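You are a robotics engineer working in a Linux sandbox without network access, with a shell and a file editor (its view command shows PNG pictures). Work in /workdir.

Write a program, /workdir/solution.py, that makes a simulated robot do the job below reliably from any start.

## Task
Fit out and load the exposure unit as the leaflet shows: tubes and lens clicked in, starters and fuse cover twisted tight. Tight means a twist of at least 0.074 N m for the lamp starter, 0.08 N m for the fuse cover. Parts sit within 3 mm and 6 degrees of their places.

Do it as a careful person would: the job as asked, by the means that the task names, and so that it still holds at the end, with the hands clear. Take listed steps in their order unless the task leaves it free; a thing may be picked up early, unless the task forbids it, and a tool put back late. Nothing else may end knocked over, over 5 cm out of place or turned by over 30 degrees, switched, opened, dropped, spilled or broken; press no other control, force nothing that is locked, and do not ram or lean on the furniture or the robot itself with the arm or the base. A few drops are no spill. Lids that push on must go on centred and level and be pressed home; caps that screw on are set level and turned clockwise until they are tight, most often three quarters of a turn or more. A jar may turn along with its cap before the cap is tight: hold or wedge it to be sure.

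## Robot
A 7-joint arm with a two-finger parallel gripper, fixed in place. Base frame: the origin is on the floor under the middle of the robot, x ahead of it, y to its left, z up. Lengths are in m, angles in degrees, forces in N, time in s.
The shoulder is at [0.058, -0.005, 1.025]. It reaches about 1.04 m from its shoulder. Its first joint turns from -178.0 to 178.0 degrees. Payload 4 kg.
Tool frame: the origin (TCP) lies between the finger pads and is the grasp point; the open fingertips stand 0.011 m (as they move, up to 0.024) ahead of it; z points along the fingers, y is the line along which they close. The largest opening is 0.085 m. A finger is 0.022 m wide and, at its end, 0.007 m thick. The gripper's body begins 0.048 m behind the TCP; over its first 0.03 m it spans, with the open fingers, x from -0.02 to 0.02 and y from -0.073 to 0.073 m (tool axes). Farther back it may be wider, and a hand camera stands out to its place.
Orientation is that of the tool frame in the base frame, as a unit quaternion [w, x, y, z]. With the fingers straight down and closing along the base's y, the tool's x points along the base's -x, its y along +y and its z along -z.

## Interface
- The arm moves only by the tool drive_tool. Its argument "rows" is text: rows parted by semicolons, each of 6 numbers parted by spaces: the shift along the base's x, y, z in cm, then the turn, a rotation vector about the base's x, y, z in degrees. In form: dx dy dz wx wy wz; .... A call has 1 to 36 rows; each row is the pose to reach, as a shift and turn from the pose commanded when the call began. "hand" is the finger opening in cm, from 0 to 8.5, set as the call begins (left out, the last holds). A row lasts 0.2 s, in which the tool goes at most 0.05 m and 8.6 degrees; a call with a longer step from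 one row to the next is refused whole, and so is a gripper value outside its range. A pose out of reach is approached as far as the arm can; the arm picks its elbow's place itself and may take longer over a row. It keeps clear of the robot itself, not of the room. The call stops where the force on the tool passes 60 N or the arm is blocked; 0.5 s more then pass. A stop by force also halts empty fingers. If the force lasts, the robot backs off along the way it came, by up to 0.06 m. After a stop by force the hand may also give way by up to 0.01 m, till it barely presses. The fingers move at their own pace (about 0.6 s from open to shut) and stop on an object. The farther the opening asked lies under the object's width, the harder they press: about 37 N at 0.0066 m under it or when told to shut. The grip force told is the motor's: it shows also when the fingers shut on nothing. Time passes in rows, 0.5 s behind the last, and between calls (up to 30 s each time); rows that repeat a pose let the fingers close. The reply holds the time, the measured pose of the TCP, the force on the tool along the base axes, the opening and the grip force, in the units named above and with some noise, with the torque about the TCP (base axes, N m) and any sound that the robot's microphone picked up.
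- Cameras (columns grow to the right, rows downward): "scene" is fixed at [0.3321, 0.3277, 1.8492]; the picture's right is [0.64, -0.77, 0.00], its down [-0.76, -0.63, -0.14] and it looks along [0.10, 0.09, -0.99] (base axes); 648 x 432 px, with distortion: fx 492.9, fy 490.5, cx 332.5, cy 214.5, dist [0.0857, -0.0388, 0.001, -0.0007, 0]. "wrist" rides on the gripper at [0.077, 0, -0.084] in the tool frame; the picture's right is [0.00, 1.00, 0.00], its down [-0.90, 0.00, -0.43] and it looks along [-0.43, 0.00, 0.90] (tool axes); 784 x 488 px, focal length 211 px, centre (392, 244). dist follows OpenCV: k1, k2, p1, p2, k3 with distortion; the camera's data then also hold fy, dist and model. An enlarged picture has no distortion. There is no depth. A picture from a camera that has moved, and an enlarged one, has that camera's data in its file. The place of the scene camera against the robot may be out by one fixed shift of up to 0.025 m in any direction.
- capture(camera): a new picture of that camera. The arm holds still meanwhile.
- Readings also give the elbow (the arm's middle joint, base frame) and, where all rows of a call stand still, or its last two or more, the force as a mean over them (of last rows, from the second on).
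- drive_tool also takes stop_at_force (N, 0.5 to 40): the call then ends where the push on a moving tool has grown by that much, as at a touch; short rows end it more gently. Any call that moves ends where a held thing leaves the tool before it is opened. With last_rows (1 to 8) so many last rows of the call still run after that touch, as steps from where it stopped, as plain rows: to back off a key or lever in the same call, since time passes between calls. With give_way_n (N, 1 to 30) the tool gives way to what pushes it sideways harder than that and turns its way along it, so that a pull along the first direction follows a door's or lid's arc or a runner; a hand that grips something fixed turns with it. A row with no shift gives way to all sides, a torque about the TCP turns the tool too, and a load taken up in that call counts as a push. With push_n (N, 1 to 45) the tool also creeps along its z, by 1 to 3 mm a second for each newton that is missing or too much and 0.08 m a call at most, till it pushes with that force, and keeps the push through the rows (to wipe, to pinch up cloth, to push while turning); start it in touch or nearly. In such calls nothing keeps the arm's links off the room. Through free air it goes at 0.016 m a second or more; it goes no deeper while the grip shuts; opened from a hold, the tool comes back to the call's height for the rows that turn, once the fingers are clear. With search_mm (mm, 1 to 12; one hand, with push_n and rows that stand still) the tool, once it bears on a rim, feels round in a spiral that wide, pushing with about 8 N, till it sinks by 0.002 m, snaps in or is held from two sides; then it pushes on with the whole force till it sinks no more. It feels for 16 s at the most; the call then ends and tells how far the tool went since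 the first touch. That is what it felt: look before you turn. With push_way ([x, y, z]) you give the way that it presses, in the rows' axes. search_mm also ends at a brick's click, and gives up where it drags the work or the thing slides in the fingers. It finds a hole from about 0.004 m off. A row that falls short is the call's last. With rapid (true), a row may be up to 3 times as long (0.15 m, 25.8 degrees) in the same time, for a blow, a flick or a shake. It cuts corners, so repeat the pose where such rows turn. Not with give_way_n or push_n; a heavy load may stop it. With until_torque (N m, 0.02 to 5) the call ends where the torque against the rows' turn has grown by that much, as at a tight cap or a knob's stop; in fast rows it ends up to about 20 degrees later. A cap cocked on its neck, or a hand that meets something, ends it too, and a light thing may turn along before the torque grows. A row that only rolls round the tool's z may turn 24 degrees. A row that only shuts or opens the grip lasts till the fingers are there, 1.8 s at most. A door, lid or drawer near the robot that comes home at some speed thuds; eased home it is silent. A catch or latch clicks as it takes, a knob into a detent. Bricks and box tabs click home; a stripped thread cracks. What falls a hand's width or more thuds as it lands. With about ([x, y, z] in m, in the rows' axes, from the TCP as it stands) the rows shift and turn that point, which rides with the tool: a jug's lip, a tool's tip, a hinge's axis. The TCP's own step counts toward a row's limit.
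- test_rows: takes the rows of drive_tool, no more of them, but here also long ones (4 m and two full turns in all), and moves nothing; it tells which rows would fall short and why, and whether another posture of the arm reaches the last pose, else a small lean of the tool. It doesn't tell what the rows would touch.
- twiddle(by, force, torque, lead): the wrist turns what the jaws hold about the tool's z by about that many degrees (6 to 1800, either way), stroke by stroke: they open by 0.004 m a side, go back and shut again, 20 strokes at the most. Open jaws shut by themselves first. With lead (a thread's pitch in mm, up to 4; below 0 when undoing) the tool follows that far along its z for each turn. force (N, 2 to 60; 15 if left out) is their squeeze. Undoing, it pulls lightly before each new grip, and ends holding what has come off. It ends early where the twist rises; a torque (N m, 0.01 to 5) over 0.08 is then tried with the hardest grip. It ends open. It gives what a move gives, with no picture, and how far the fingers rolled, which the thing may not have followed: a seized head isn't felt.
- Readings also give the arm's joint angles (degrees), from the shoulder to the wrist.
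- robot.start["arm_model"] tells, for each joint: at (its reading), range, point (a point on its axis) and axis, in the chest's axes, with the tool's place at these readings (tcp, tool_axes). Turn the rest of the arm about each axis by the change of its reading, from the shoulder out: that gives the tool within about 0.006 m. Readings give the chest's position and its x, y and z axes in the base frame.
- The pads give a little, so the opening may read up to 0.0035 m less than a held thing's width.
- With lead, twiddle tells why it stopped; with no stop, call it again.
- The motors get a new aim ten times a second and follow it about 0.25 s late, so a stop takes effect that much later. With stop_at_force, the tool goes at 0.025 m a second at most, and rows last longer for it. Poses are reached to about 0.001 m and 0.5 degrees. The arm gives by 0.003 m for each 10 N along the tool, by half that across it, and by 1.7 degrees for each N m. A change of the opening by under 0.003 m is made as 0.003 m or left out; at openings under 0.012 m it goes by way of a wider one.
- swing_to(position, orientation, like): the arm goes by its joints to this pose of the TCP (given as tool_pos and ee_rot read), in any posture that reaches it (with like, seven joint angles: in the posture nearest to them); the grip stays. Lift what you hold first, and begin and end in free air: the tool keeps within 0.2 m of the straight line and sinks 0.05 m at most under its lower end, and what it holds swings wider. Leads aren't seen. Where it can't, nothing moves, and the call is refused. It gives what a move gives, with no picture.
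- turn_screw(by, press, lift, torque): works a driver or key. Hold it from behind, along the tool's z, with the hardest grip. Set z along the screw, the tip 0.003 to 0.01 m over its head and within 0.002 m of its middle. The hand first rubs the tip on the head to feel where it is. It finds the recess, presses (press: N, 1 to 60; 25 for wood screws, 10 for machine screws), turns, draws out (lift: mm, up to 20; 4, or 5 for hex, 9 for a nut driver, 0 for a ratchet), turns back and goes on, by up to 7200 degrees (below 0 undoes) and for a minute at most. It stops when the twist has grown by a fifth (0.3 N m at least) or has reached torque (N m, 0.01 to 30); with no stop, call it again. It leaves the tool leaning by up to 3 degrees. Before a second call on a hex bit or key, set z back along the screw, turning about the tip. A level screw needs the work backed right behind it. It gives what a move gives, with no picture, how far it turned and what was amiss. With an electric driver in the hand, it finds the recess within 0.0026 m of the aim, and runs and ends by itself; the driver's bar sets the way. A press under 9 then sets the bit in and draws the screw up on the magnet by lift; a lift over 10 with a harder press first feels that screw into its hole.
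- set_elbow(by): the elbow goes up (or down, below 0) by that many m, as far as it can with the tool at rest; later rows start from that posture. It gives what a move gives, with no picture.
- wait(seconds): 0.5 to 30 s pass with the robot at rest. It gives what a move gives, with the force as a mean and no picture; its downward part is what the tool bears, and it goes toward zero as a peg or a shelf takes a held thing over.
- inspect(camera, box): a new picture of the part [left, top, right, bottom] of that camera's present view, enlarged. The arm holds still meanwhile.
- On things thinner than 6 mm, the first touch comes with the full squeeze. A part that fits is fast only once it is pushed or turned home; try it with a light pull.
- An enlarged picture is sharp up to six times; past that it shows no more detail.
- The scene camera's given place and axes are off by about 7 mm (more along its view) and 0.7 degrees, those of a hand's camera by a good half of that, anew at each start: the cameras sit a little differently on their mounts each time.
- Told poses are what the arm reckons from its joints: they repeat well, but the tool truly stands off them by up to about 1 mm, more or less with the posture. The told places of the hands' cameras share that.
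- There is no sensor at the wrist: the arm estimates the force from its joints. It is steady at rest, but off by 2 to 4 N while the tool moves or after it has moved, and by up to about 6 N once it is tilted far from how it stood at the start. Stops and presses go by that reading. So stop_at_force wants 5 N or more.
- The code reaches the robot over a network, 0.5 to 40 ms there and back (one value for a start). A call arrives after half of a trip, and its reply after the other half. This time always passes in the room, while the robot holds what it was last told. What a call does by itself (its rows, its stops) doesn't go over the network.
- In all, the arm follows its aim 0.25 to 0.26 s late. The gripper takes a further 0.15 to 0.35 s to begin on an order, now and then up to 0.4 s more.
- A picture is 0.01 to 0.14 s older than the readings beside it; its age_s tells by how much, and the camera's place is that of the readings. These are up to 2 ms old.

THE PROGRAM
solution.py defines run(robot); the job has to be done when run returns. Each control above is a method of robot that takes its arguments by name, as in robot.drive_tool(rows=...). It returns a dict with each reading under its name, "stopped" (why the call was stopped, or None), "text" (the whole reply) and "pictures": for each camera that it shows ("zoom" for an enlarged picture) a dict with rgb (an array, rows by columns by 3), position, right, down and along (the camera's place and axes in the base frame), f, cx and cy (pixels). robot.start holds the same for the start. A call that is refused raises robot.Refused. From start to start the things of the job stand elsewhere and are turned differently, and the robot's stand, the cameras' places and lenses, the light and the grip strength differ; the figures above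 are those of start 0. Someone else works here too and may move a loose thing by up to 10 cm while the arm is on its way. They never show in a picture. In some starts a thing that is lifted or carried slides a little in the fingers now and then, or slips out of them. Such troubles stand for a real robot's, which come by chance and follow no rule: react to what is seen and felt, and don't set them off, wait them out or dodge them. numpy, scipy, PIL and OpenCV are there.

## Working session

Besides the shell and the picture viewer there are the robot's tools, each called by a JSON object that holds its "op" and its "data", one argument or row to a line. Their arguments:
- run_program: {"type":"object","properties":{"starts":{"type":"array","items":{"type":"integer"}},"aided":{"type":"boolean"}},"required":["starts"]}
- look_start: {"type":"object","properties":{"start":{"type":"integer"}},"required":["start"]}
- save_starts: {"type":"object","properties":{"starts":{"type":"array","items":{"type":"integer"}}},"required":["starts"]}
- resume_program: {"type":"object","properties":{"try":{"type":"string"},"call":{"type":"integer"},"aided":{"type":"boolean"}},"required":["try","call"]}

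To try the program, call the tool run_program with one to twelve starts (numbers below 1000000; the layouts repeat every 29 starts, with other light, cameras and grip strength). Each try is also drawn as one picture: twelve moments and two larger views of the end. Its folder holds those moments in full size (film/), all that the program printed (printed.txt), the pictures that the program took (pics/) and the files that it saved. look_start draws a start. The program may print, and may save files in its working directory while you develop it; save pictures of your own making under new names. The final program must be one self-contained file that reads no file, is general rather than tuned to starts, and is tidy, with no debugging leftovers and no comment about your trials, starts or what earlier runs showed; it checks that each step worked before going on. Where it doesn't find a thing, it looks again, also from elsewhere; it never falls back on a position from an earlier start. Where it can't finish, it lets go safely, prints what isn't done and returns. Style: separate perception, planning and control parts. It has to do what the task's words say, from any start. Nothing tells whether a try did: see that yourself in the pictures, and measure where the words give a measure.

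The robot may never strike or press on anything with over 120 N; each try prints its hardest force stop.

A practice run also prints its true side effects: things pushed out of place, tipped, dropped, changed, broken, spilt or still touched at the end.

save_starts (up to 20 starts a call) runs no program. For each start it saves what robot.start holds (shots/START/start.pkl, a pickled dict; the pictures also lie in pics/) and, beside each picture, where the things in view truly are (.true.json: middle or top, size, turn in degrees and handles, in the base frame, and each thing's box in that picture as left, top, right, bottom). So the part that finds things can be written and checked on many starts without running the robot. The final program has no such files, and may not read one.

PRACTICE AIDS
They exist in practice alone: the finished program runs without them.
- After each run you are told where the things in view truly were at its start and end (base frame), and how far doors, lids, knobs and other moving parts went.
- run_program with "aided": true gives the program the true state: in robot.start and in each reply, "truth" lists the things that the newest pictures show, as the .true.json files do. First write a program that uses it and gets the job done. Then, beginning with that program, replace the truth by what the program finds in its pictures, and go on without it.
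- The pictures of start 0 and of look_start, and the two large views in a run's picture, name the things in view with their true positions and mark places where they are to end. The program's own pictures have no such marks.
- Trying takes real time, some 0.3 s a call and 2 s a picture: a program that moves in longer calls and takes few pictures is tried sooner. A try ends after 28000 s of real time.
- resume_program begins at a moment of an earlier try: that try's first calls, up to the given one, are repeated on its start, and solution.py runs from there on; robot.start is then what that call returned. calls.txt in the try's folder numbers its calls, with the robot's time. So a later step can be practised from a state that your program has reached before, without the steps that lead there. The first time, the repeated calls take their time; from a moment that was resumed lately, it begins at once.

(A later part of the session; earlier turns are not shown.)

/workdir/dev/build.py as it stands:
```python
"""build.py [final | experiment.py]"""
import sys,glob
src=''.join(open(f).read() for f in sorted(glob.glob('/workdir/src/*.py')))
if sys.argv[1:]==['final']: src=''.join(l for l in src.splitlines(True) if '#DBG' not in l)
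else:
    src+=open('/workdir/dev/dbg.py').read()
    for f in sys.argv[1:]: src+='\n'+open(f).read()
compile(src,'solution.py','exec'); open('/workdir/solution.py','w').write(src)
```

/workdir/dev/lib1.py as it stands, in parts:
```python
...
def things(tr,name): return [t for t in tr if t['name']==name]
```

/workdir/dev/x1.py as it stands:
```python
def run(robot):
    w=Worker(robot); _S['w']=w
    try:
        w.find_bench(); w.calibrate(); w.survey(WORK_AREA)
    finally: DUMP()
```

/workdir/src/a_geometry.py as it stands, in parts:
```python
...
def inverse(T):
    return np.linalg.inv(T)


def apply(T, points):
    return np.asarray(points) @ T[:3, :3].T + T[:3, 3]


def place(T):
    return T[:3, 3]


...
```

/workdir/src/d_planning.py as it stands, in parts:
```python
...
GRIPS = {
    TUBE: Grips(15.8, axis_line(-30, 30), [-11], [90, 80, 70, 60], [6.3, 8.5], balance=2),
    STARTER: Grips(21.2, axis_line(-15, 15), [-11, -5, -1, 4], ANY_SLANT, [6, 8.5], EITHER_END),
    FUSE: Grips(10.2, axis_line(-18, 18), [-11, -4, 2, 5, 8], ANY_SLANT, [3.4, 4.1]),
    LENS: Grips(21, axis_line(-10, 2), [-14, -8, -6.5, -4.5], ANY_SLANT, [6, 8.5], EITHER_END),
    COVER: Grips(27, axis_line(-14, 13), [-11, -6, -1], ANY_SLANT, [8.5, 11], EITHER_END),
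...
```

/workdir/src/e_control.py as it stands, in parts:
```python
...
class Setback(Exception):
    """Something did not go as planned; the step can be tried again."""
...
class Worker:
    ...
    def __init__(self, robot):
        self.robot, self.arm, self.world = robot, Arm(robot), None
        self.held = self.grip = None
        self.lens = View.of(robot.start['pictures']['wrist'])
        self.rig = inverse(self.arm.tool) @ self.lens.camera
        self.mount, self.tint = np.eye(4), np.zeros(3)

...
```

```bash
cd /workdir; cat > src/f_handling.py <<'E'

    # ---- Handling ----

    def check_grip(self):
        if self.held:
            self.held.pose = self.arm.tool @ inverse(self.grip)
            if self.arm.opening < GRIPS[self.held.kind].width - 4.5:
                self.forget(self.held)
                self.held = None
                raise Setback('the part has slipped out of the fingers')

    def forget(self, thing):
        self.world.things.remove(thing)
        self.last_seen[thing.kind] = apply(inverse(self.world.bench), place(thing.pose))
E
sed -i 's/self.held = self.grip = None/self.held = self.grip = None\n        self.last_seen = {}/' src/e_control.py
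python dev/build.py dev/x1.py; export OMP_NUM_THREADS=1 OPENBLAS_NUM_THREADS=1; python dev/fake.py 0
```

```text
      #0 t0 [ 541.8   40.3 1010.2] F [0. 0. 0.] T [0.0, 0.0, 0.0] w85.0 g0 [-26  35 -53  79  28  80 152]
      #1 t0 [ 541.8   40.3 1010.2] F [0. 0. 0.] T [0.0, 0.0, 0.0] w85.0 g0 [-26  35 -53  79  28  80 152]
      #2 t0 [  31.1 -111.8  352.4] F [0. 0. 0.] T [0.0, 0.0, 0.0] w85.0 g0 [58 29  0 62 21 76 98] 
   zoom 1.8 [274.   0. 708. 270.]
      #3 pic 1
      #4 t0 [ 202.6 -160.9  294.8] F [0. 0. 0.] T [0.0, 0.0, 0.0] w85.0 g0 [ 18  30   0  71 -24  72 101] 
   zoom 1.3 [ 64.   0. 656. 368.]
      #5 pic 2
      #6 t0 [-17.1  -5.6 239.5] F [0. 0. 0.] T [0.0, 0.0, 0.0] w85.0 g0 [  52   46    0   50    2   67 -117] 
   zoom 2.0 [221.   0. 612. 244.]
      #7 pic 3
      #8 t0 [-102.2  -41.8  171.7] F [0. 0. 0.] T [0.0, 0.0, 0.0] w85.0 g0 [  70   62    0   33   27   89 -126] 
   zoom 2.0 [152.   0. 550. 247.]
      #9 pic 4
      #10 t0 [  67.1 -167.1  182.3] F [0. 0. 0.] T [0.0, 0.0, 0.0] w85.0 g0 [ 49  24   0 106  23  27 -22] 
   zoom 2.1 [154.   0. 534. 237.]
      #11 pic 5
      #12 t0 [  40.2 -119.3  218.8] F [0. 0. 0.] T [0.0, 0.0, 0.0] w85.0 g0 [ 42  36   0  72 -10  65   7] 
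   zoom 2.1 [250.   0. 629. 236.]
      #13 pic 6
      #14 t0 [210.9 -46.2 171.8] F [0. 0. 0.] T [0.0, 0.0, 0.0] w85.0 g0 [ 20  62   0  33 -27  89 126] 
   zoom 2.0 [234.   0. 631. 247.]
      #15 pic 7
      #16 t0 [126.9  -7.6 239.7] F [0. 0. 0.] T [0.0, 0.0, 0.0] w85.0 g0 [ 38  46   0  50  -2  67 117] 
   zoom 2.0 [172.   0. 563. 244.]
      #17 pic 8
* [3] calibrated [515.3 543.8 757.5] yaw -41.17 [-1.87 -0.08 -7.97  1.11  0.37 -3.31] [0.07 0.08 0.07 0.07 0.06 0.08]
      #18 t0 [ 552.8 -258.1  197. ] F [0. 0. 0.] T [0.0, 0.0, 0.0] w85.0 g0 [-3 47  0 55 -1 66 49] 
   zoom 2.0 [144.   7. 528. 246.]
      #19 pic 9
      #20 t0 [ 330.8 -257.6  196.6] F [0. 0. 0.] T [0.0, 0.0, 0.0] w85.0 g0 [  7  34   0  80 -13  66  45] 
   zoom 2.1 [255.   9. 635. 246.]
      #21 pic 10
      #22 t0 [ 135.  -257.6  196.6] F [0. 0. 0.] T [0.0, 0.0, 0.0] w85.0 g0 [ 27  22   0 100 -13  53  26] 
   zoom 2.1 [255.   9. 635. 246.]
      #23 pic 11
      #24 t0 [ -60.7 -257.6  196.6] F [0. 0. 0.] T [0.0, 0.0, 0.0] w85.0 g0 [ 54  20   0 103  -9  48  -3] 
   zoom 2.1 [255.   9. 635. 246.]
      #25 pic 12
      #26 t0 [-256.5 -257.6  196.6] F [0. 0. 0.] T [0.0, 0.0, 0.0] w85.0 g0 [ 78  28   0  89  -3  51 -31] 
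   zoom 2.1 [255.   9. 635. 246.]
      #27 pic 13
      #28 t0 [-452.2 -257.6  196.6] F [0. 0. 0.] T [0.0, 0.0, 0.0] w85.0 g0 [ 94  45   0  58   1  65 -48] 
   zoom 2.1 [255.   9. 635. 246.]
      #29 pic 14
      #30 t0 [-449.8  -88.3  191. ] F [0. 0. 0.] T [0.0, 0.0, 0.0] w85.0 g0 [ 84  57   0  38  -3  61 -37] 
   zoom 2.1 [285.  32. 665. 269.]
      #31 pic 15
      #32 t0 [-256.5  -77.8  196.6] F [0. 0. 0.] T [0.0, 0.0, 0.0] w85.0 g0 [ 70  51   0  47  -4  71 -23] 
   zoom 2.1 [255.   9. 635. 246.]
      #33 pic 16
      #34 t0 [-60.7 -77.8 196.6] F [0. 0. 0.] T [0.0, 0.0, 0.0] w85.0 g0 [52 43  0 63 -8 65 -3] 
   zoom 2.1 [255.   9. 635. 246.]
      #35 pic 17
      #36 t0 [135.  -77.8 196.6] F [0. 0. 0.] T [0.0, 0.0, 0.0] w85.0 g0 [ 33  44   0  60 -11  70  16] 
   zoom 2.1 [255.   9. 635. 246.]
      #37 pic 18
      #38 t0 [357.1 -78.3 197. ] F [0. 0. 0.] T [0.0, 0.0, 0.0] w85.0 g0 [22 52  0 45  5 72 24] 
   zoom 2.0 [144.   7. 528. 246.]
      #39 pic 19
      #40 t0 [550.5 -89.2 191.8] F [0. 0. 0.] T [0.0, 0.0, 0.0] w85.0 g0 [ 8 59  0 34  4 63 37] 
   zoom 2.0 [111.  28. 497. 268.]
      #41 pic 20
2.822184819
```

{"op": "run_program", "data": {
  "starts": [58,59,60,61,62,63,64,65,66,67,68,69],
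  "aided": true
}}

```text
start 58: the program ran to its end; ended at 62 s after 40 calls; force stops 0; side effects: none; picture: runs/013_start58/film.png
truly, at the start (base frame, m): ring weight middle [0.252, 0.635, 0.76], turned 35.0 degrees; ring weight middle [0.154, 0.679, 0.76], turned -150.0 degrees; cartridge fuse middle [0.251, 0.527, 0.759], turned 53.0 degrees; glass top middle [0.363, 0.738, 0.768], turned -45.0 degrees; coated screen middle [0.793, 0.333, 0.765], turned -45.0 degrees; pressure pad middle [0.767, 0.093, 0.789], turned 159.0 degrees; lamp tube middle [0.411, 0.475, 0.764], turned -45.0 degrees; lamp tube middle [0.531, 0.355, 0.764], turned -45.0 degrees; lamp tube middle [0.378, 0.442, 0.764], turned -45.0 degrees; lamp tube middle [0.448, 0.287, 0.748], turned -49.0 degrees; lamp starter middle [0.615, 0.278, 0.762], turned 21.0 degrees; lamp starter middle [0.744, 0.236, 0.763], turned -11.0 degrees; lamp starter middle [0.69, 0.275, 0.763], turned 11.0 degrees; lamp starter middle [0.605, 0.144, 0.757], turned -136.0 degrees; fuse cover middle [0.224, 0.572, 0.767], turned 50.0 degrees; pilot lens middle [0.317, 0.603, 0.762], turned 173.0 degrees
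truly, at the end (base frame, m): ring weight middle [0.252, 0.635, 0.76], turned 35.0 degrees; ring weight middle [0.154, 0.679, 0.76], turned -150.0 degrees; cartridge fuse middle [0.251, 0.527, 0.759], turned 53.0 degrees; glass top middle [0.363, 0.738, 0.768], turned -45.0 degrees; coated screen middle [0.793, 0.333, 0.765], turned -45.0 degrees; pressure pad middle [0.767, 0.093, 0.789], turned 159.0 degrees; lamp tube middle [0.411, 0.475, 0.764], turned -45.0 degrees; lamp tube middle [0.531, 0.355, 0.764], turned -45.0 degrees; lamp tube middle [0.378, 0.442, 0.764], turned -45.0 degrees; lamp tube middle [0.448, 0.287, 0.748], turned -49.0 degrees; lamp starter middle [0.615, 0.278, 0.762], turned 21.0 degrees; lamp starter middle [0.744, 0.236, 0.763], turned -11.0 degrees; lamp starter middle [0.69, 0.275, 0.763], turned 11.0 degrees; lamp starter middle [0.605, 0.144, 0.757], turned -136.0 degrees; fuse cover middle [0.224, 0.572, 0.767], turned 50.0 degrees; pilot lens middle [0.317, 0.603, 0.762], turned 173.0 degrees
 69 -40]
      #28 pic 14
      #29 t50 [-429.4 -109.   195.1] F [-1.9 -1.7  0.1] T [0.21, -0.21, -0.06] w85.1 g0 [ 85  55  12  42 -16  60 -30]
      #30 pic 15
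      #31 t52 [-252.8  -72.6  200.1] F [-2.   0.9  1.6] T [-0.1, -0.16, -0.03] w85.1 g0 [ 71  55  11  37 -14  78 -19]
      #32 pic 16
      #33 t54 [-31.7 -72.9 201.1] F [-1.6 -0.1  1.7] T [0.01, -0.03, 0.05] w85.1 g0 [64 48 19 53 -5 73 -6]
      #34 pic 17
      #35 t57 [164.3 -72.5 200.6] F [-1.9  2.2 -0.3] T [-0.39, -0.32, -0.08] w85.1 g0 [46 46 18 56 -7 69 12]
      #36 pic 18
      #37 t59 [359.4 -72.6 201.1] F [-0.4  0.7  1. ] T [-0.12, -0.01, 0.06] w85.1 g0 [26 55 15 37 -9 77 28]
      #38 pic 19
      #39 t62 [ 536.4 -109.3  196.3] F [-0.7  0.   0.4] T [-0.02, -0.06, 0.08] w85.1 g0 [ 13  55  15  42 -11  60  42]
      #40 pic 20
* [11] survey 
   <glass top [-253.9   13.1   15.8] ax (np.float64(0.1), -0.0) s0.88 err [ 1.1  0.9 -1.7] true tilt 0 yaw 0>
   <screen [335.8  30.   13. ] ax (np.float64(0.1), -0.0) s0.89 err [ 0.5 -0.9 -1.3] true tilt 0 yaw 0>
   <pressure pad [ 486.9 -157.8   36.1] ax (np.float64(0.2), 24.2) s0.88 err [-0.1 -0.8 -1.9] true tilt 0 yaw -156>
   <lamp tube [ 136.2 -139.2   11.7] ax [ 1.    0.   -0.01] s0.92 err [ 1.4 -0.1 -1.4] true tilt 4 yaw 0>
   <lamp tube [ -34.  -186.3   11.8] ax [-1.    0.   -0.02] s0.91 err [ 0.8 -0.2 -1.4] true tilt 4 yaw 0>
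   <lamp tube [ -33.9 -139.2   11.9] ax [ 1.   -0.    0.01] s0.90 err [ 1.   0.2 -1.3] true tilt 4 yaw 0>
   <lamp tube [ 124.9 -246.2   -4.3] ax [-1.    0.07  0.  ] s0.83 err [ 0.5 -0.3 -1.4] true tilt 116 yaw -4>
   <ring weight [-360.1 -177.4    8. ] ax [ 0. -0.  1.] s0.95 err [ 0.7  0.1 -1.3] true tilt 0 yaw -105>
   <ring weight [-260.  -139.2    8. ] ax [ 0. -0.  1.] s0.89 err [ 0.5 -0.1 -1.3] true tilt 0 yaw 80>
   <starter [369.8 -72.2  10.5] ax [-0.56  0.83  0.  ] s0.93 err [ 0.4  0.1 -1.7] true tilt 90 yaw 34>
   <starter [ 248.6 -134.1   10.5] ax [-0.92  0.4   0.  ] s0.92 err [-0.  -0.2 -0.6] true tilt 90 yaw 66>
   <starter [303.9 -83.5  10.5] ax [ 0.83 -0.56 -0.  ] s0.90 err [ 0.2 -0.5 -1.7] true tilt 90 yaw 56>
   <starter [ 337.1 -235.8    5. ] ax [ 0. -0.  1.] s0.90 err [ 0.6 -0.2 -1. ] true tilt 0 yaw -91>
   <pilot lens [-191.  -114.7   10. ] ax [ 0. -0.  1.] s0.82 err [ 0.9  0.9 -1.3] true tilt 0 yaw -142>
   <fuse cover [-234.9 -203.2   15. ] ax [ 0. -0.  1.] s0.84 err [ 0.7  0.2 -1.2] true tilt 0 yaw 95>
   <fuse [-184.3 -215.9    7. ] ax [ 0. -0.  1.] s0.77 err [ 0.3  0.2 -1.2] true tilt 0 yaw 98>

start 59: the program ran to its end; ended at 66 s after 40 calls; force stops 0; side effects: none; picture: runs/013_start59/film.png
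truly, at the start (base frame, m): ring weight middle [0.165, 0.57, 0.76], turned 140.0 degrees; ring weight middle [0.11, 0.622, 0.76], turned -134.0 degrees; cartridge fuse middle [0.283, 0.526, 0.771], turned -162.0 degrees; glass top middle [0.328, 0.703, 0.768], turned -45.0 degrees; coated screen middle [0.81, 0.308, 0.765], turned 52.0 degrees; pressure pad middle [0.709, 0.071, 0.789], turned -148.0 degrees; lamp tube middle [0.216, 0.626, 0.76], turned 123.0 degrees; lamp tube middle [0.496, 0.319, 0.764], turned -45.0 degrees; lamp tube middle [0.343, 0.406, 0.764], turned -45.0 degrees; lamp tube middle [0.463, 0.286, 0.764], turned -45.0 degrees; lamp starter middle [0.783, 0.164, 0.763], turned 31.0 degrees; lamp starter middle [0.641, 0.195, 0.763], turned -16.0 degrees; lamp starter middle [0.518, 0.152, 0.75], turned -143.0 degrees; lamp starter middle [0.633, 0.315, 0.763], turned 47.0 degrees; fuse cover middle [0.262, 0.479, 0.767], turned -169.0 degrees; pilot lens middle [0.201, 0.52, 0.762], turned 133.0 degrees
truly, at the end (base frame, m): ring weight middle [0.165, 0.57, 0.76], turned 140.0 degrees; ring weight middle [0.11, 0.622, 0.76], turned -134.0 degrees; cartridge fuse middle [0.283, 0.526, 0.771], turned -162.0 degrees; glass top middle [0.328, 0.703, 0.768], turned -45.0 degrees; coated screen middle [0.81, 0.308, 0.765], turned 52.0 degrees; pressure pad middle [0.709, 0.071, 0.789], turned -148.0 degrees; lamp tube middle [0.216, 0.626, 0.76], turned 123.0 degrees; lamp tube middle [0.496, 0.319, 0.764], turned -45.0 degrees; lamp tube middle [0.343, 0.406, 0.764], turned -45.0 degrees; lamp tube middle [0.463, 0.286, 0.764], turned -45.0 degrees; lamp starter middle [0.783, 0.164, 0.763], turned 31.0 degrees; lamp starter middle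 [0.641, 0.195, 0.763], turned -16.0 degrees; lamp starter middle [0.518, 0.152, 0.75], turned -143.0 degrees; lamp starter middle [0.633, 0.315, 0.763], turned 47.0 degrees; fuse cover middle [0.262, 0.479, 0.767], turned -169.0 degrees; pilot lens middle [0.201, 0.52, 0.762], turned 133.0 degrees
 14
      #29 t53 [-459.4  -87.2  191.1] F [-1.1 -0.7  0.9] T [0.04, -0.21, -0.17] w85.2 g0 [ 88  54   9  44 -11  58 -36]
      #30 pic 15
      #31 t56 [-266.   -76.7  194.9] F [ 0.  -1.1  1.3] T [0.11, -0.06, -0.04] w85.2 g0 [ 75  47   9  55 -12  67 -21]
      #32 pic 16
      #33 t58 [-43.  -76.7 192.1] F [-0.5 -1.3  0.1] T [0.25, -0.17, -0.07] w85.2 g0 [ 68  40  17  70  -1  64 -11]
      #34 pic 17
      #35 t61 [153.  -76.5 191.7] F [-0.6 -0.3  0.6] T [-0.06, -0.26, -0.03] w85.2 g0 [47 38 15 74 -2 59  9]
      #36 pic 18
      #37 t63 [348.6 -76.7 191.7] F [-0.7  0.5  0.1] T [-0.05, -0.21, -0.13] w85.2 g0 [26 45 12 60 -5 64 28]
      #38 pic 19
      #39 t66 [571.6 -76.6 197.4] F [ 0.5 -0.9  0.4] T [0.1, -0.08, 0.03] w85.2 g0 [15 58 19 37 -1 64 37]
      #40 pic 20
* [17] survey 
   <glass top [-252.5   12.3   15.1] ax (np.float64(0.6), 0.1) s0.49 err [ 3.   0.1 -4.3] true tilt 0 yaw 0>
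   <screen [362.9  86.7  18.9] ax (np.float64(0.1), 7.1) s0.60 err [-1.2  8.4  2.3] true tilt 0 yaw 97>
   <pressure pad [ 461.5 -161.2   43.7] ax (np.float64(0.9), -12.6) s0.77 err [-0.6 -1.3  3.1] true tilt 0 yaw -103>
   <lamp tube [-273.  -121.6    4. ] ax [-0.97  0.22 -0.04] s0.78 err [ 6.3  0.1 -7.4] true tilt 0 yaw 168>
   <lamp tube [ 135.5 -185.1   17.2] ax [-1.    0.   -0.01] s0.77 err [-0.8 -0.7  1.7] true tilt 4 yaw 0>
   <lamp tube [ 135.8 -137.7   17.4] ax [ 1. -0. -0.] s0.76 err [-0.1 -0.1  1.9] true tilt 4 yaw 0>
   <lamp tube [ -34.3 -186.5   16.3] ax [-1.    0.   -0.01] s0.73 err [-0.8 -1.   0.8] true tilt 4 yaw 0>
   <ring weight [-275.5 -198.5   16.2] ax [0.05 0.14 0.99] s0.71 err [-0.3 -1.3  4.8] true tilt 0 yaw -175>
   <ring weight [-351.  -201.1   15.9] ax [ 0.05 -0.1   0.99] s0.70 err [-0.2 -1.2  4.6] true tilt 0 yaw -89>
   <starter [ 325.8 -122.8   19.4] ax [-0.76  0.65  0.01] s0.77 err [-0.2 -1.5  4.8] true tilt 90 yaw 29>
   <starter [ 269.6 -239.3    6.2] ax [-0.99  0.13  0.02] s0.77 err [-0.7 -0.2  4.6] true tilt 90 yaw -98>
   <starter [447.7 -42.8  16.8] ax [ 0.79 -0.6  -0.08] s0.67 err [-0.1 -0.8  2.2] true tilt 90 yaw 76>
   <starter [235.3 -45.2  17.2] ax [ 0.67 -0.75  0.01] s0.66 err [ 0.4 -2.4  2.6] true tilt 90 yaw 92>
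   <pilot lens [647.7  -9.2  -1.4] ax [-0.93 -0.   -0.38] s0.59 err [862.  197.6 -14.8] true tilt 0 yaw 178>
   <fuse cover [-139.1 -193.8   13.1] ax [0.12 0.05 0.99] s0.56 err [ 3.2 -1.7 -5.3] true tilt 0 yaw -124>
   <fuse [-160.9 -145.5   23.9] ax [0.01 0.02 1.  ] s0.50 err [ 0.2 -1.4  1.5] true tilt 0 yaw -117>

start 60: the program ran to its end; ended at 64 s after 40 calls; force stops 0; side effects: none; picture: runs/013_start60/film.png
truly, at the start (base frame, m): ring weight middle [0.183, 0.491, 0.76], turned -58.0 degrees; ring weight middle [0.077, 0.602, 0.756], turned 49.0 degrees; cartridge fuse middle [0.234, 0.537, 0.771], turned -152.0 degrees; glass top middle [0.328, 0.632, 0.768], turned -45.0 degrees; coated screen middle [0.811, 0.23, 0.765], turned 40.0 degrees; pressure pad middle [0.728, 0.019, 0.789], turned 44.0 degrees; lamp tube middle [0.376, 0.369, 0.764], turned -45.0 degrees; lamp tube middle [0.496, 0.249, 0.764], turned -45.0 degrees; lamp tube middle [0.343, 0.336, 0.764], turned -45.0 degrees; lamp tube middle [0.463, 0.215, 0.764], turned -45.0 degrees; lamp starter middle [0.632, 0.116, 0.763], turned 33.0 degrees; lamp starter middle [0.657, 0.172, 0.763], turned 80.0 degrees; lamp starter middle [0.55, 0.054, 0.75], turned -128.0 degrees; lamp starter middle [0.619, 0.052, 0.763], turned 120.0 degrees; fuse cover middle [0.222, 0.395, 0.753], turned 140.0 degrees; pilot lens middle [0.274, 0.49, 0.762], turned 66.0 degrees
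truly, at the end (base frame, m): ring weight middle [0.183, 0.491, 0.76], turned -58.0 degrees; ring weight middle [0.077, 0.602, 0.756], turned 49.0 degrees; cartridge fuse middle [0.234, 0.537, 0.771], turned -152.0 degrees; glass top middle [0.328, 0.632, 0.768], turned -45.0 degrees; coated screen middle [0.811, 0.23, 0.765], turned 40.0 degrees; pressure pad middle [0.728, 0.019, 0.789], turned 44.0 degrees; lamp tube middle [0.376, 0.369, 0.764], turned -45.0 degrees; lamp tube middle [0.496, 0.249, 0.764], turned -45.0 degrees; lamp tube middle [0.343, 0.336, 0.764], turned -45.0 degrees; lamp tube middle [0.463, 0.215, 0.764], turned -45.0 degrees; lamp starter middle [0.632, 0.116, 0.763], turned 33.0 degrees; lamp starter middle [0.657, 0.172, 0.763], turned 80.0 degrees; lamp starter middle [0.55, 0.054, 0.75], turned -128.0 degrees; lamp starter middle [0.619, 0.052, 0.763], turned 120.0 degrees; fuse cover middle [0.222, 0.395, 0.753], turned 140.0 degrees; pilot lens middle [0.274, 0.49, 0.762], turned 66.0 degrees
 180.7] F [-1.1 -0.8 -1. ] T [0.14, -0.07, -0.15] w85.3 g0 [ 21  15   7 112 -17  52  42]
      #22 pic 11
      #23 t44 [ -66.1 -261.9  180.5] F [-2.  -1.5 -1.3] T [0.25, -0.22, -0.07] w85.3 g0 [ 45   9  -3 120 -11  43   6]
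      #24 pic 12
      #25 t47 [-262.1 -261.7  180. ] F [-0.4 -1.6 -1.3] T [0.23, -0.03, -0.05] w85.3 g0 [ 75  17  -6 109  -1  42 -34]
      #26 pic 13
      #27 t49 [-458.1 -261.5  180.4] F [-0.9  0.1 -0.8] T [0.06, -0.07, -0.06] w85.3 g0 [ 95  33  -5  83   5  52 -56]
      #28 pic 14
      #29 t52 [-457.1  -81.6  180.1] F [-1.7 -0.9 -0.7] T [0.08, -0.14, -0.03] w85.3 g0 [ 83  51  -5  48   4  69 -41]
      #30 pic 15
      #31 t54 [-261.6  -81.6  180.3] F [-1.1 -0.4 -2.1] T [0.04, 0.09, -0.17] w85.3 g0 [ 64  36  -9  78   1  55 -25]
      #32 pic 16
      #33 t56 [-66.1 -81.5 180.8] F [-1.4 -0.1 -2.2] T [0.05, -0.17, -0.08] w85.3 g0 [ 40  31 -11  87  -3  53  -2]
      #34 pic 17
      #35 t59 [129.9 -81.9 180.2] F [-1.9 -0.4 -0.5] T [0.04, -0.07, -0.14] w85.3 g0 [ 19  35 -12  80  -5  60  20]
      #36 pic 18
      #37 t61 [325.8 -81.9 179.7] F [-1.8 -1.  -1. ] T [0.1, -0.19, -0.13] w85.3 g0 [  4  49 -10  53  -4  76  36]
      #38 pic 19
      #39 t64 [582.3 -83.  188.8] F [-1.6 -0.5 -3.1] T [-0.03, -0.17, -0.1] w85.3 g0 [ 4 59  2 34 12 64 40]
      #40 pic 20
* [20] survey 
   <screen [370.6  87.   10.5] ax (np.float64(1.8), -4.5) s0.62 err [-1.  20.6  4.5] true tilt 0 yaw 84>
   <pressure pad [ 453.9 -145.    47.4] ax (np.float64(1.2), -1.1) s0.54 err [-4.3 -1.9 17.4] true tilt 0 yaw 88>
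   <lamp tube [ 132.6 -138.5   21.8] ax [ 1. -0.  0.] s0.77 err [ 1.   0.  16.7] true tilt 4 yaw -1>
   <lamp tube [ -37.2 -135.3   21.2] ax [ 1.   -0.    0.03] s0.77 err [ 0.9  0.2 16.1] true tilt 4 yaw -1>
   <lamp tube [ 132.7 -185.7   20.7] ax [ 1.    0.   -0.01] s0.72 err [ 1.2  0.2 15.6] true tilt 4 yaw -1>
   <lamp tube [ -50.8 -182.4   12.5] ax [1.   0.   0.02] s0.62 err [-11.9  -0.3   7.4] true tilt 4 yaw -1>
   <ring weight [-415.2 -175.6    7.2] ax [-0.07  0.08  0.99] s0.59 err [-0.1 -0.4 10.1] true tilt 20 yaw 93>
   <ring weight [-260.3 -181.    17.4] ax [-0.01 -0.13  0.99] s0.52 err [ 1.4  0.6 16.3] true tilt 0 yaw -14>
   <starter [299.4 -79.8  15.3] ax [ 0.82  0.58 -0.04] s0.65 err [-1.5  2.4 11.2] true tilt 90 yaw 124>
   <pilot lens [672.8  39.6  -1.3] ax [ 0.69  0.28 -0.67] s0.50 err [868.3 158.7  -4.4] true tilt 0 yaw 110>
   <fuse cover [-164.5 -222.1   10.9] ax [ 0.1  -0.99  0.06] s0.74 err [ 2.5  1.5 16.8] true tilt 88 yaw -176>

start 61: the program ran to its end; ended at 64 s after 40 calls; force stops 0; side effects: none; picture: runs/013_start61/film.png
truly, at the start (base frame, m): ring weight middle [0.051, 0.577, 0.756], turned -47.0 degrees; ring weight middle [0.121, 0.622, 0.76], turned 129.0 degrees; cartridge fuse middle [0.18, 0.745, 0.771], turned -137.0 degrees; glass top middle [0.293, 0.668, 0.768], turned -45.0 degrees; coated screen middle [0.722, 0.262, 0.765], turned -45.0 degrees; pressure pad middle [0.653, 0.047, 0.789], turned 157.0 degrees; lamp tube middle [0.341, 0.404, 0.764], turned -45.0 degrees; lamp tube middle [0.461, 0.284, 0.764], turned -45.0 degrees; lamp tube middle [0.307, 0.371, 0.764], turned -45.0 degrees; lamp tube middle [0.428, 0.251, 0.764], turned -45.0 degrees; lamp starter middle [0.584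, 0.253, 0.763], turned 44.0 degrees; lamp starter middle [0.499, 0.188, 0.763], turned 130.0 degrees; lamp starter middle [0.762, 0.135, 0.763], turned 44.0 degrees; lamp starter middle [0.525, 0.146, 0.763], turned -35.0 degrees; fuse cover middle [0.229, 0.462, 0.767], turned -45.0 degrees; pilot lens middle [0.189, 0.504, 0.762], turned 117.0 degrees
truly, at the end (base frame, m): ring weight middle [0.051, 0.577, 0.756], turned -47.0 degrees; ring weight middle [0.121, 0.622, 0.76], turned 129.0 degrees; cartridge fuse middle [0.18, 0.745, 0.771], turned -137.0 degrees; glass top middle [0.293, 0.668, 0.768], turned -45.0 degrees; coated screen middle [0.722, 0.262, 0.765], turned -45.0 degrees; pressure pad middle [0.653, 0.047, 0.789], turned 157.0 degrees; lamp tube middle [0.341, 0.404, 0.764], turned -45.0 degrees; lamp tube middle [0.461, 0.284, 0.764], turned -45.0 degrees; lamp tube middle [0.307, 0.371, 0.764], turned -45.0 degrees; lamp tube middle [0.428, 0.251, 0.764], turned -45.0 degrees; lamp starter middle [0.584, 0.253, 0.763], turned 44.0 degrees; lamp starter middle [0.499, 0.188, 0.763], turned 130.0 degrees; lamp starter middle [0.762, 0.135, 0.763], turned 44.0 degrees; lamp starter middle [0.525, 0.146, 0.763], turned -35.0 degrees; fuse cover middle [0.229, 0.462, 0.767], turned -45.0 degrees; pilot lens middle [0.189, 0.504, 0.762], turned 117.0 degrees
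 194.8] F [ 0.5 -0.1  0.1] T [-0.18, 0.01, 0.07] w85.3 g0 [105  47   3  56  10  80 -60]
      #28 pic 14
      #29 t52 [-479.3  -78.9  204.1] F [1.7 0.7 0.3] T [-0.19, 0.29, 0.23] w85.3 g0 [ 79  52 -11  49  -6  56 -37]
      #30 pic 15
      #31 t54 [-231.3  -78.9  195.5] F [ 1.8  0.4 -0.2] T [-0.01, 0.48, 0.21] w85.3 g0 [ 79  45   2  61  11  72 -36]
      #32 pic 16
      #33 t56 [-36.  -78.8 195.4] F [-0.6  0.2  0.7] T [-0.11, 0.13, 0.03] w85.3 g0 [ 61  34   2  81  11  59 -20]
      #34 pic 17
      #35 t59 [160.3 -78.7 195.3] F [ 0.6 -0.1  0.5] T [-0.08, 0.23, 0.16] w85.3 g0 [38 32  1 84  8 54  3]
      #36 pic 18
      #37 t61 [355.8 -78.9 195.2] F [1.1 0.9 0.2] T [-0.36, 0.22, -0.02] w85.3 g0 [18 40  1 70  4 59 26]
      #38 pic 19
      #39 t64 [576.9 -79.8 202.6] F [ 0.8 -0.1 -0.4] T [-0.04, 0.16, -0.08] w85.3 g0 [10 52  6 50 11 57 34]
      #40 pic 20
* [19] survey 
   <glass top [-249.4   16.7    8.5] ax (np.float64(0.1), -0.1) s0.48 err [  5.6   4.1 -16.9] true tilt 0 yaw -0>
   <screen [338.2  22.1  12.9] ax (np.float64(4.2), -1.3) s0.59 err [ 2.8 -4.1 -8.4] true tilt 0 yaw -0>
   <pressure pad [ 438.6 -178.9   44.6] ax (np.float64(0.9), 22.0) s0.85 err [ 0.8 -3.9 -0.5] true tilt 0 yaw -158>
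   <lamp tube [ 135.3 -144.9   18.4] ax [-1.   -0.    0.01] s0.81 err [ 0.7 -3.  -2.4] true tilt 4 yaw -0>
   <lamp tube [ -34.2 -191.4   18.3] ax [-1. -0.  0.] s0.72 err [ 1.8 -2.9 -2.8] true tilt 4 yaw -0>
   <lamp tube [ 135.5 -192.2   18.6] ax [ 1.    0.   -0.01] s0.71 err [ 1.1 -3.7 -2.2] true tilt 4 yaw -0>
   <lamp tube [ -34.5 -144.7   18.5] ax [ 1.   -0.01  0.01] s0.71 err [ 0.6 -3.5 -2.6] true tilt 4 yaw -0>
   <ring weight [-343.9 -144.9   16.6] ax [ 0.01 -0.    1.  ] s0.84 err [ 0.9 -3.7 -1.1] true tilt 0 yaw 174>
   <ring weight [-360.8 -225.    10. ] ax [ 0.01 -0.33  0.94] s0.58 err [ 2.1 -2.6 -3.8] true tilt 19 yaw -2>
   <starter [ 277.4 -198.5   12.5] ax [-0.3   0.95 -0.05] s0.77 err [ 0.2 -3.6 -7. ] true tilt 90 yaw 10>
   <starter [454.2 -40.5  19.5] ax [-0.98 -0.21 -0.01] s0.74 err [ 0.9 -4.7  0.5] true tilt 90 yaw 89>
   <starter [ 229.9 -187.3   18.1] ax [ 0.23  0.97 -0.  ] s0.73 err [ 0.7 -4.  -1.4] true tilt 90 yaw 175>
   <starter [242.4 -79.7  16.4] ax [-0.97 -0.14  0.17] s0.64 err [-1.4 -2.5 -3.1] true tilt 90 yaw 89>
   <pilot lens [644.9  19.   -0.6] ax [-0.26  0.76 -0.6 ] s0.53 err [858.3 196.2 -20. ] true tilt 0 yaw 162>
   <fuse cover [-158.5 -181.8   15.8] ax [-0.08  0.02  1.  ] s0.59 err [-3.  -3.1 -8.5] true tilt 0 yaw -0>

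start 62: the program ran to its end; ended at 64 s after 40 calls; force stops 0; side effects: none; picture: runs/013_start62/film.png
truly, at the start (base frame, m): ring weight middle [0.185, 0.522, 0.76], turned -137.0 degrees; ring weight middle [0.121, 0.564, 0.76], turned 32.0 degrees; cartridge fuse middle [0.317, 0.433, 0.771], turned -36.0 degrees; glass top middle [0.328, 0.632, 0.768], turned -45.0 degrees; coated screen middle [0.757, 0.227, 0.765], turned -45.0 degrees; pressure pad middle [0.743, -0.038, 0.788], turned -161.0 degrees; lamp tube middle [0.376, 0.369, 0.764], turned -45.0 degrees; lamp tube middle [0.496, 0.249, 0.764], turned -45.0 degrees; lamp tube middle [0.343, 0.336, 0.764], turned -45.0 degrees; lamp tube middle [0.463, 0.215, 0.764], turned -45.0 degrees; lamp starter middle [0.592, 0.062, 0.762], turned 108.0 degrees; lamp starter middle [0.543, 0.158, 0.762], turned -6.0 degrees; lamp starter middle [0.834, 0.131, 0.763], turned -54.0 degrees; lamp starter middle [0.566, 0.09, 0.763], turned -51.0 degrees; fuse cover middle [0.264, 0.427, 0.767], turned -45.0 degrees; pilot lens middle [0.116, 0.71, 0.75], turned 46.0 degrees
truly, at the end (base frame, m): ring weight middle [0.185, 0.522, 0.76], turned -137.0 degrees; ring weight middle [0.121, 0.564, 0.76], turned 32.0 degrees; cartridge fuse middle [0.317, 0.433, 0.771], turned -36.0 degrees; glass top middle [0.328, 0.632, 0.768], turned -45.0 degrees; coated screen middle [0.757, 0.227, 0.765], turned -45.0 degrees; pressure pad middle [0.743, -0.038, 0.788], turned -161.0 degrees; lamp tube middle [0.376, 0.369, 0.764], turned -45.0 degrees; lamp tube middle [0.496, 0.249, 0.764], turned -45.0 degrees; lamp tube middle [0.343, 0.336, 0.764], turned -45.0 degrees; lamp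 tube middle [0.463, 0.215, 0.764], turned -45.0 degrees; lamp starter middle [0.592, 0.062, 0.762], turned 108.0 degrees; lamp starter middle [0.543, 0.158, 0.762], turned -6.0 degrees; lamp starter middle [0.834, 0.131, 0.763], turned -54.0 degrees; lamp starter middle [0.566, 0.09, 0.763], turned -51.0 degrees; fuse cover middle [0.264, 0.427, 0.767], turned -45.0 degrees; pilot lens middle [0.116, 0.71, 0.75], turned 46.0 degrees
2  66  11  76 -58]
      #28 pic 14
      #29 t52 [-450.8  -77.9  200.4] F [-0.8  0.  -1.4] T [0.03, -0.07, 0.12] w85.1 g0 [ 83  52  -4  43   2  73 -40]
      #30 pic 15
      #31 t54 [-230.8  -77.7  200.6] F [-1.9  0.2 -1. ] T [-0.04, -0.29, 0.17] w85.1 g0 [ 75  40   2  67  11  70 -32]
      #32 pic 16
      #33 t57 [-34.7 -78.2 200.4] F [-1.1 -0.8  0.4] T [0.02, -0.05, 0.26] w85.1 g0 [ 55  31   2  83  10  59 -14]
      #34 pic 17
      #35 t59 [161.5 -78.  200.4] F [-1.6  1.9 -0.6] T [-0.43, -0.18, 0.1] w85.1 g0 [34 32  3 82  6 56 10]
      #36 pic 18
      #37 t62 [356.8 -78.  200.6] F [-0.8 -2.2  0.2] T [0.27, 0.0, 0.17] w85.1 g0 [14 42  1 63  2 63 31]
      #38 pic 19
      #39 t64 [576.6 -78.  207.4] F [-2.  -0.1  0.7] T [-0.11, -0.19, 0.23] w85.1 g0 [ 5 57  6 37  8 63 40]
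      #40 pic 20
* [12] survey 
   <glass top [-251.4   10.4    8.5] ax (np.float64(0.1), 0.0) s0.56 err [ 2.8 -2.4 -8.6] true tilt 0 yaw 0>
   <screen [335.6  29.9  13. ] ax (np.float64(0.1), 0.0) s0.92 err [ 0.1 -0.7 -0.9] true tilt 0 yaw 0>
   <pressure pad [ 513.4 -166.6   35.3] ax (np.float64(8.8), -25.9) s0.88 err [ 0.1 -0.1 -1.3] true tilt 8 yaw -116>
   <lamp tube [ -33.6 -139.4   10.8] ax [ 1.    0.01 -0.03] s0.93 err [ 0.5 -0.5 -2. ] true tilt 4 yaw 0>
   <lamp tube [ 136.1 -186.4   10.6] ax [ 1.    0.   -0.03] s0.92 err [-0.3 -0.4 -2.1] true tilt 4 yaw 0>
   <lamp tube [ -34.1 -186.4   10.7] ax [ 1.   -0.    0.03] s0.91 err [-0.1 -0.8 -2. ] true tilt 4 yaw 0>
   <lamp tube [ 141.  -139.2   11.2] ax [ 1.    0.   -0.03] s0.79 err [ 5.4 -0.6 -1.6] true tilt 4 yaw 0>
   <ring weight [-276.8 -166.6    8. ] ax [ 0. -0.  1.] s0.99 err [ 0.5 -0.5 -0.8] true tilt 0 yaw -92>
   <ring weight [-351.9 -182.6    8. ] ax [ 0. -0.  1.] s0.98 err [ 0.4 -0.8 -0.8] true tilt 0 yaw 77>
   <starter [ 298.  -202.1   10.5] ax [0.04 1.   0.  ] s0.97 err [ 0.3 -0.7 -1.1] true tilt 89 yaw -6>
   <starter [457.4  17.6  10.5] ax [0.16 0.99 0.  ] s0.93 err [-0.4  0.3 -1.4] true tilt 90 yaw -9>
   <starter [ 233.3 -170.3   10.5] ax [ 0.63 -0.78 -0.  ] s0.93 err [ 0.1 -0.7 -0.2] true tilt 90 yaw 39>
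   <starter [ 335.8 -202.7   10.5] ax [0.44 0.9  0.  ] s0.92 err [-0.   0.  -0.1] true tilt 90 yaw 153>
   <pilot lens [-459.6  -90.3   -1.7] ax [ 0.02 -0.91 -0.42] s0.56 err [-0.4 -8.1 -0.7] true tilt 90 yaw 91>
   <fuse cover [-154.  -177.3   15.8] ax [ 0. -0.  1.] s0.88 err [ 0.3 -0.1 -0. ] true tilt 0 yaw 0>
   <fuse [-120.8 -136.5   19. ] ax [ 0. -0.  1.] s0.80 err [ 0.2 -1.  -0.8] true tilt 0 yaw 9>

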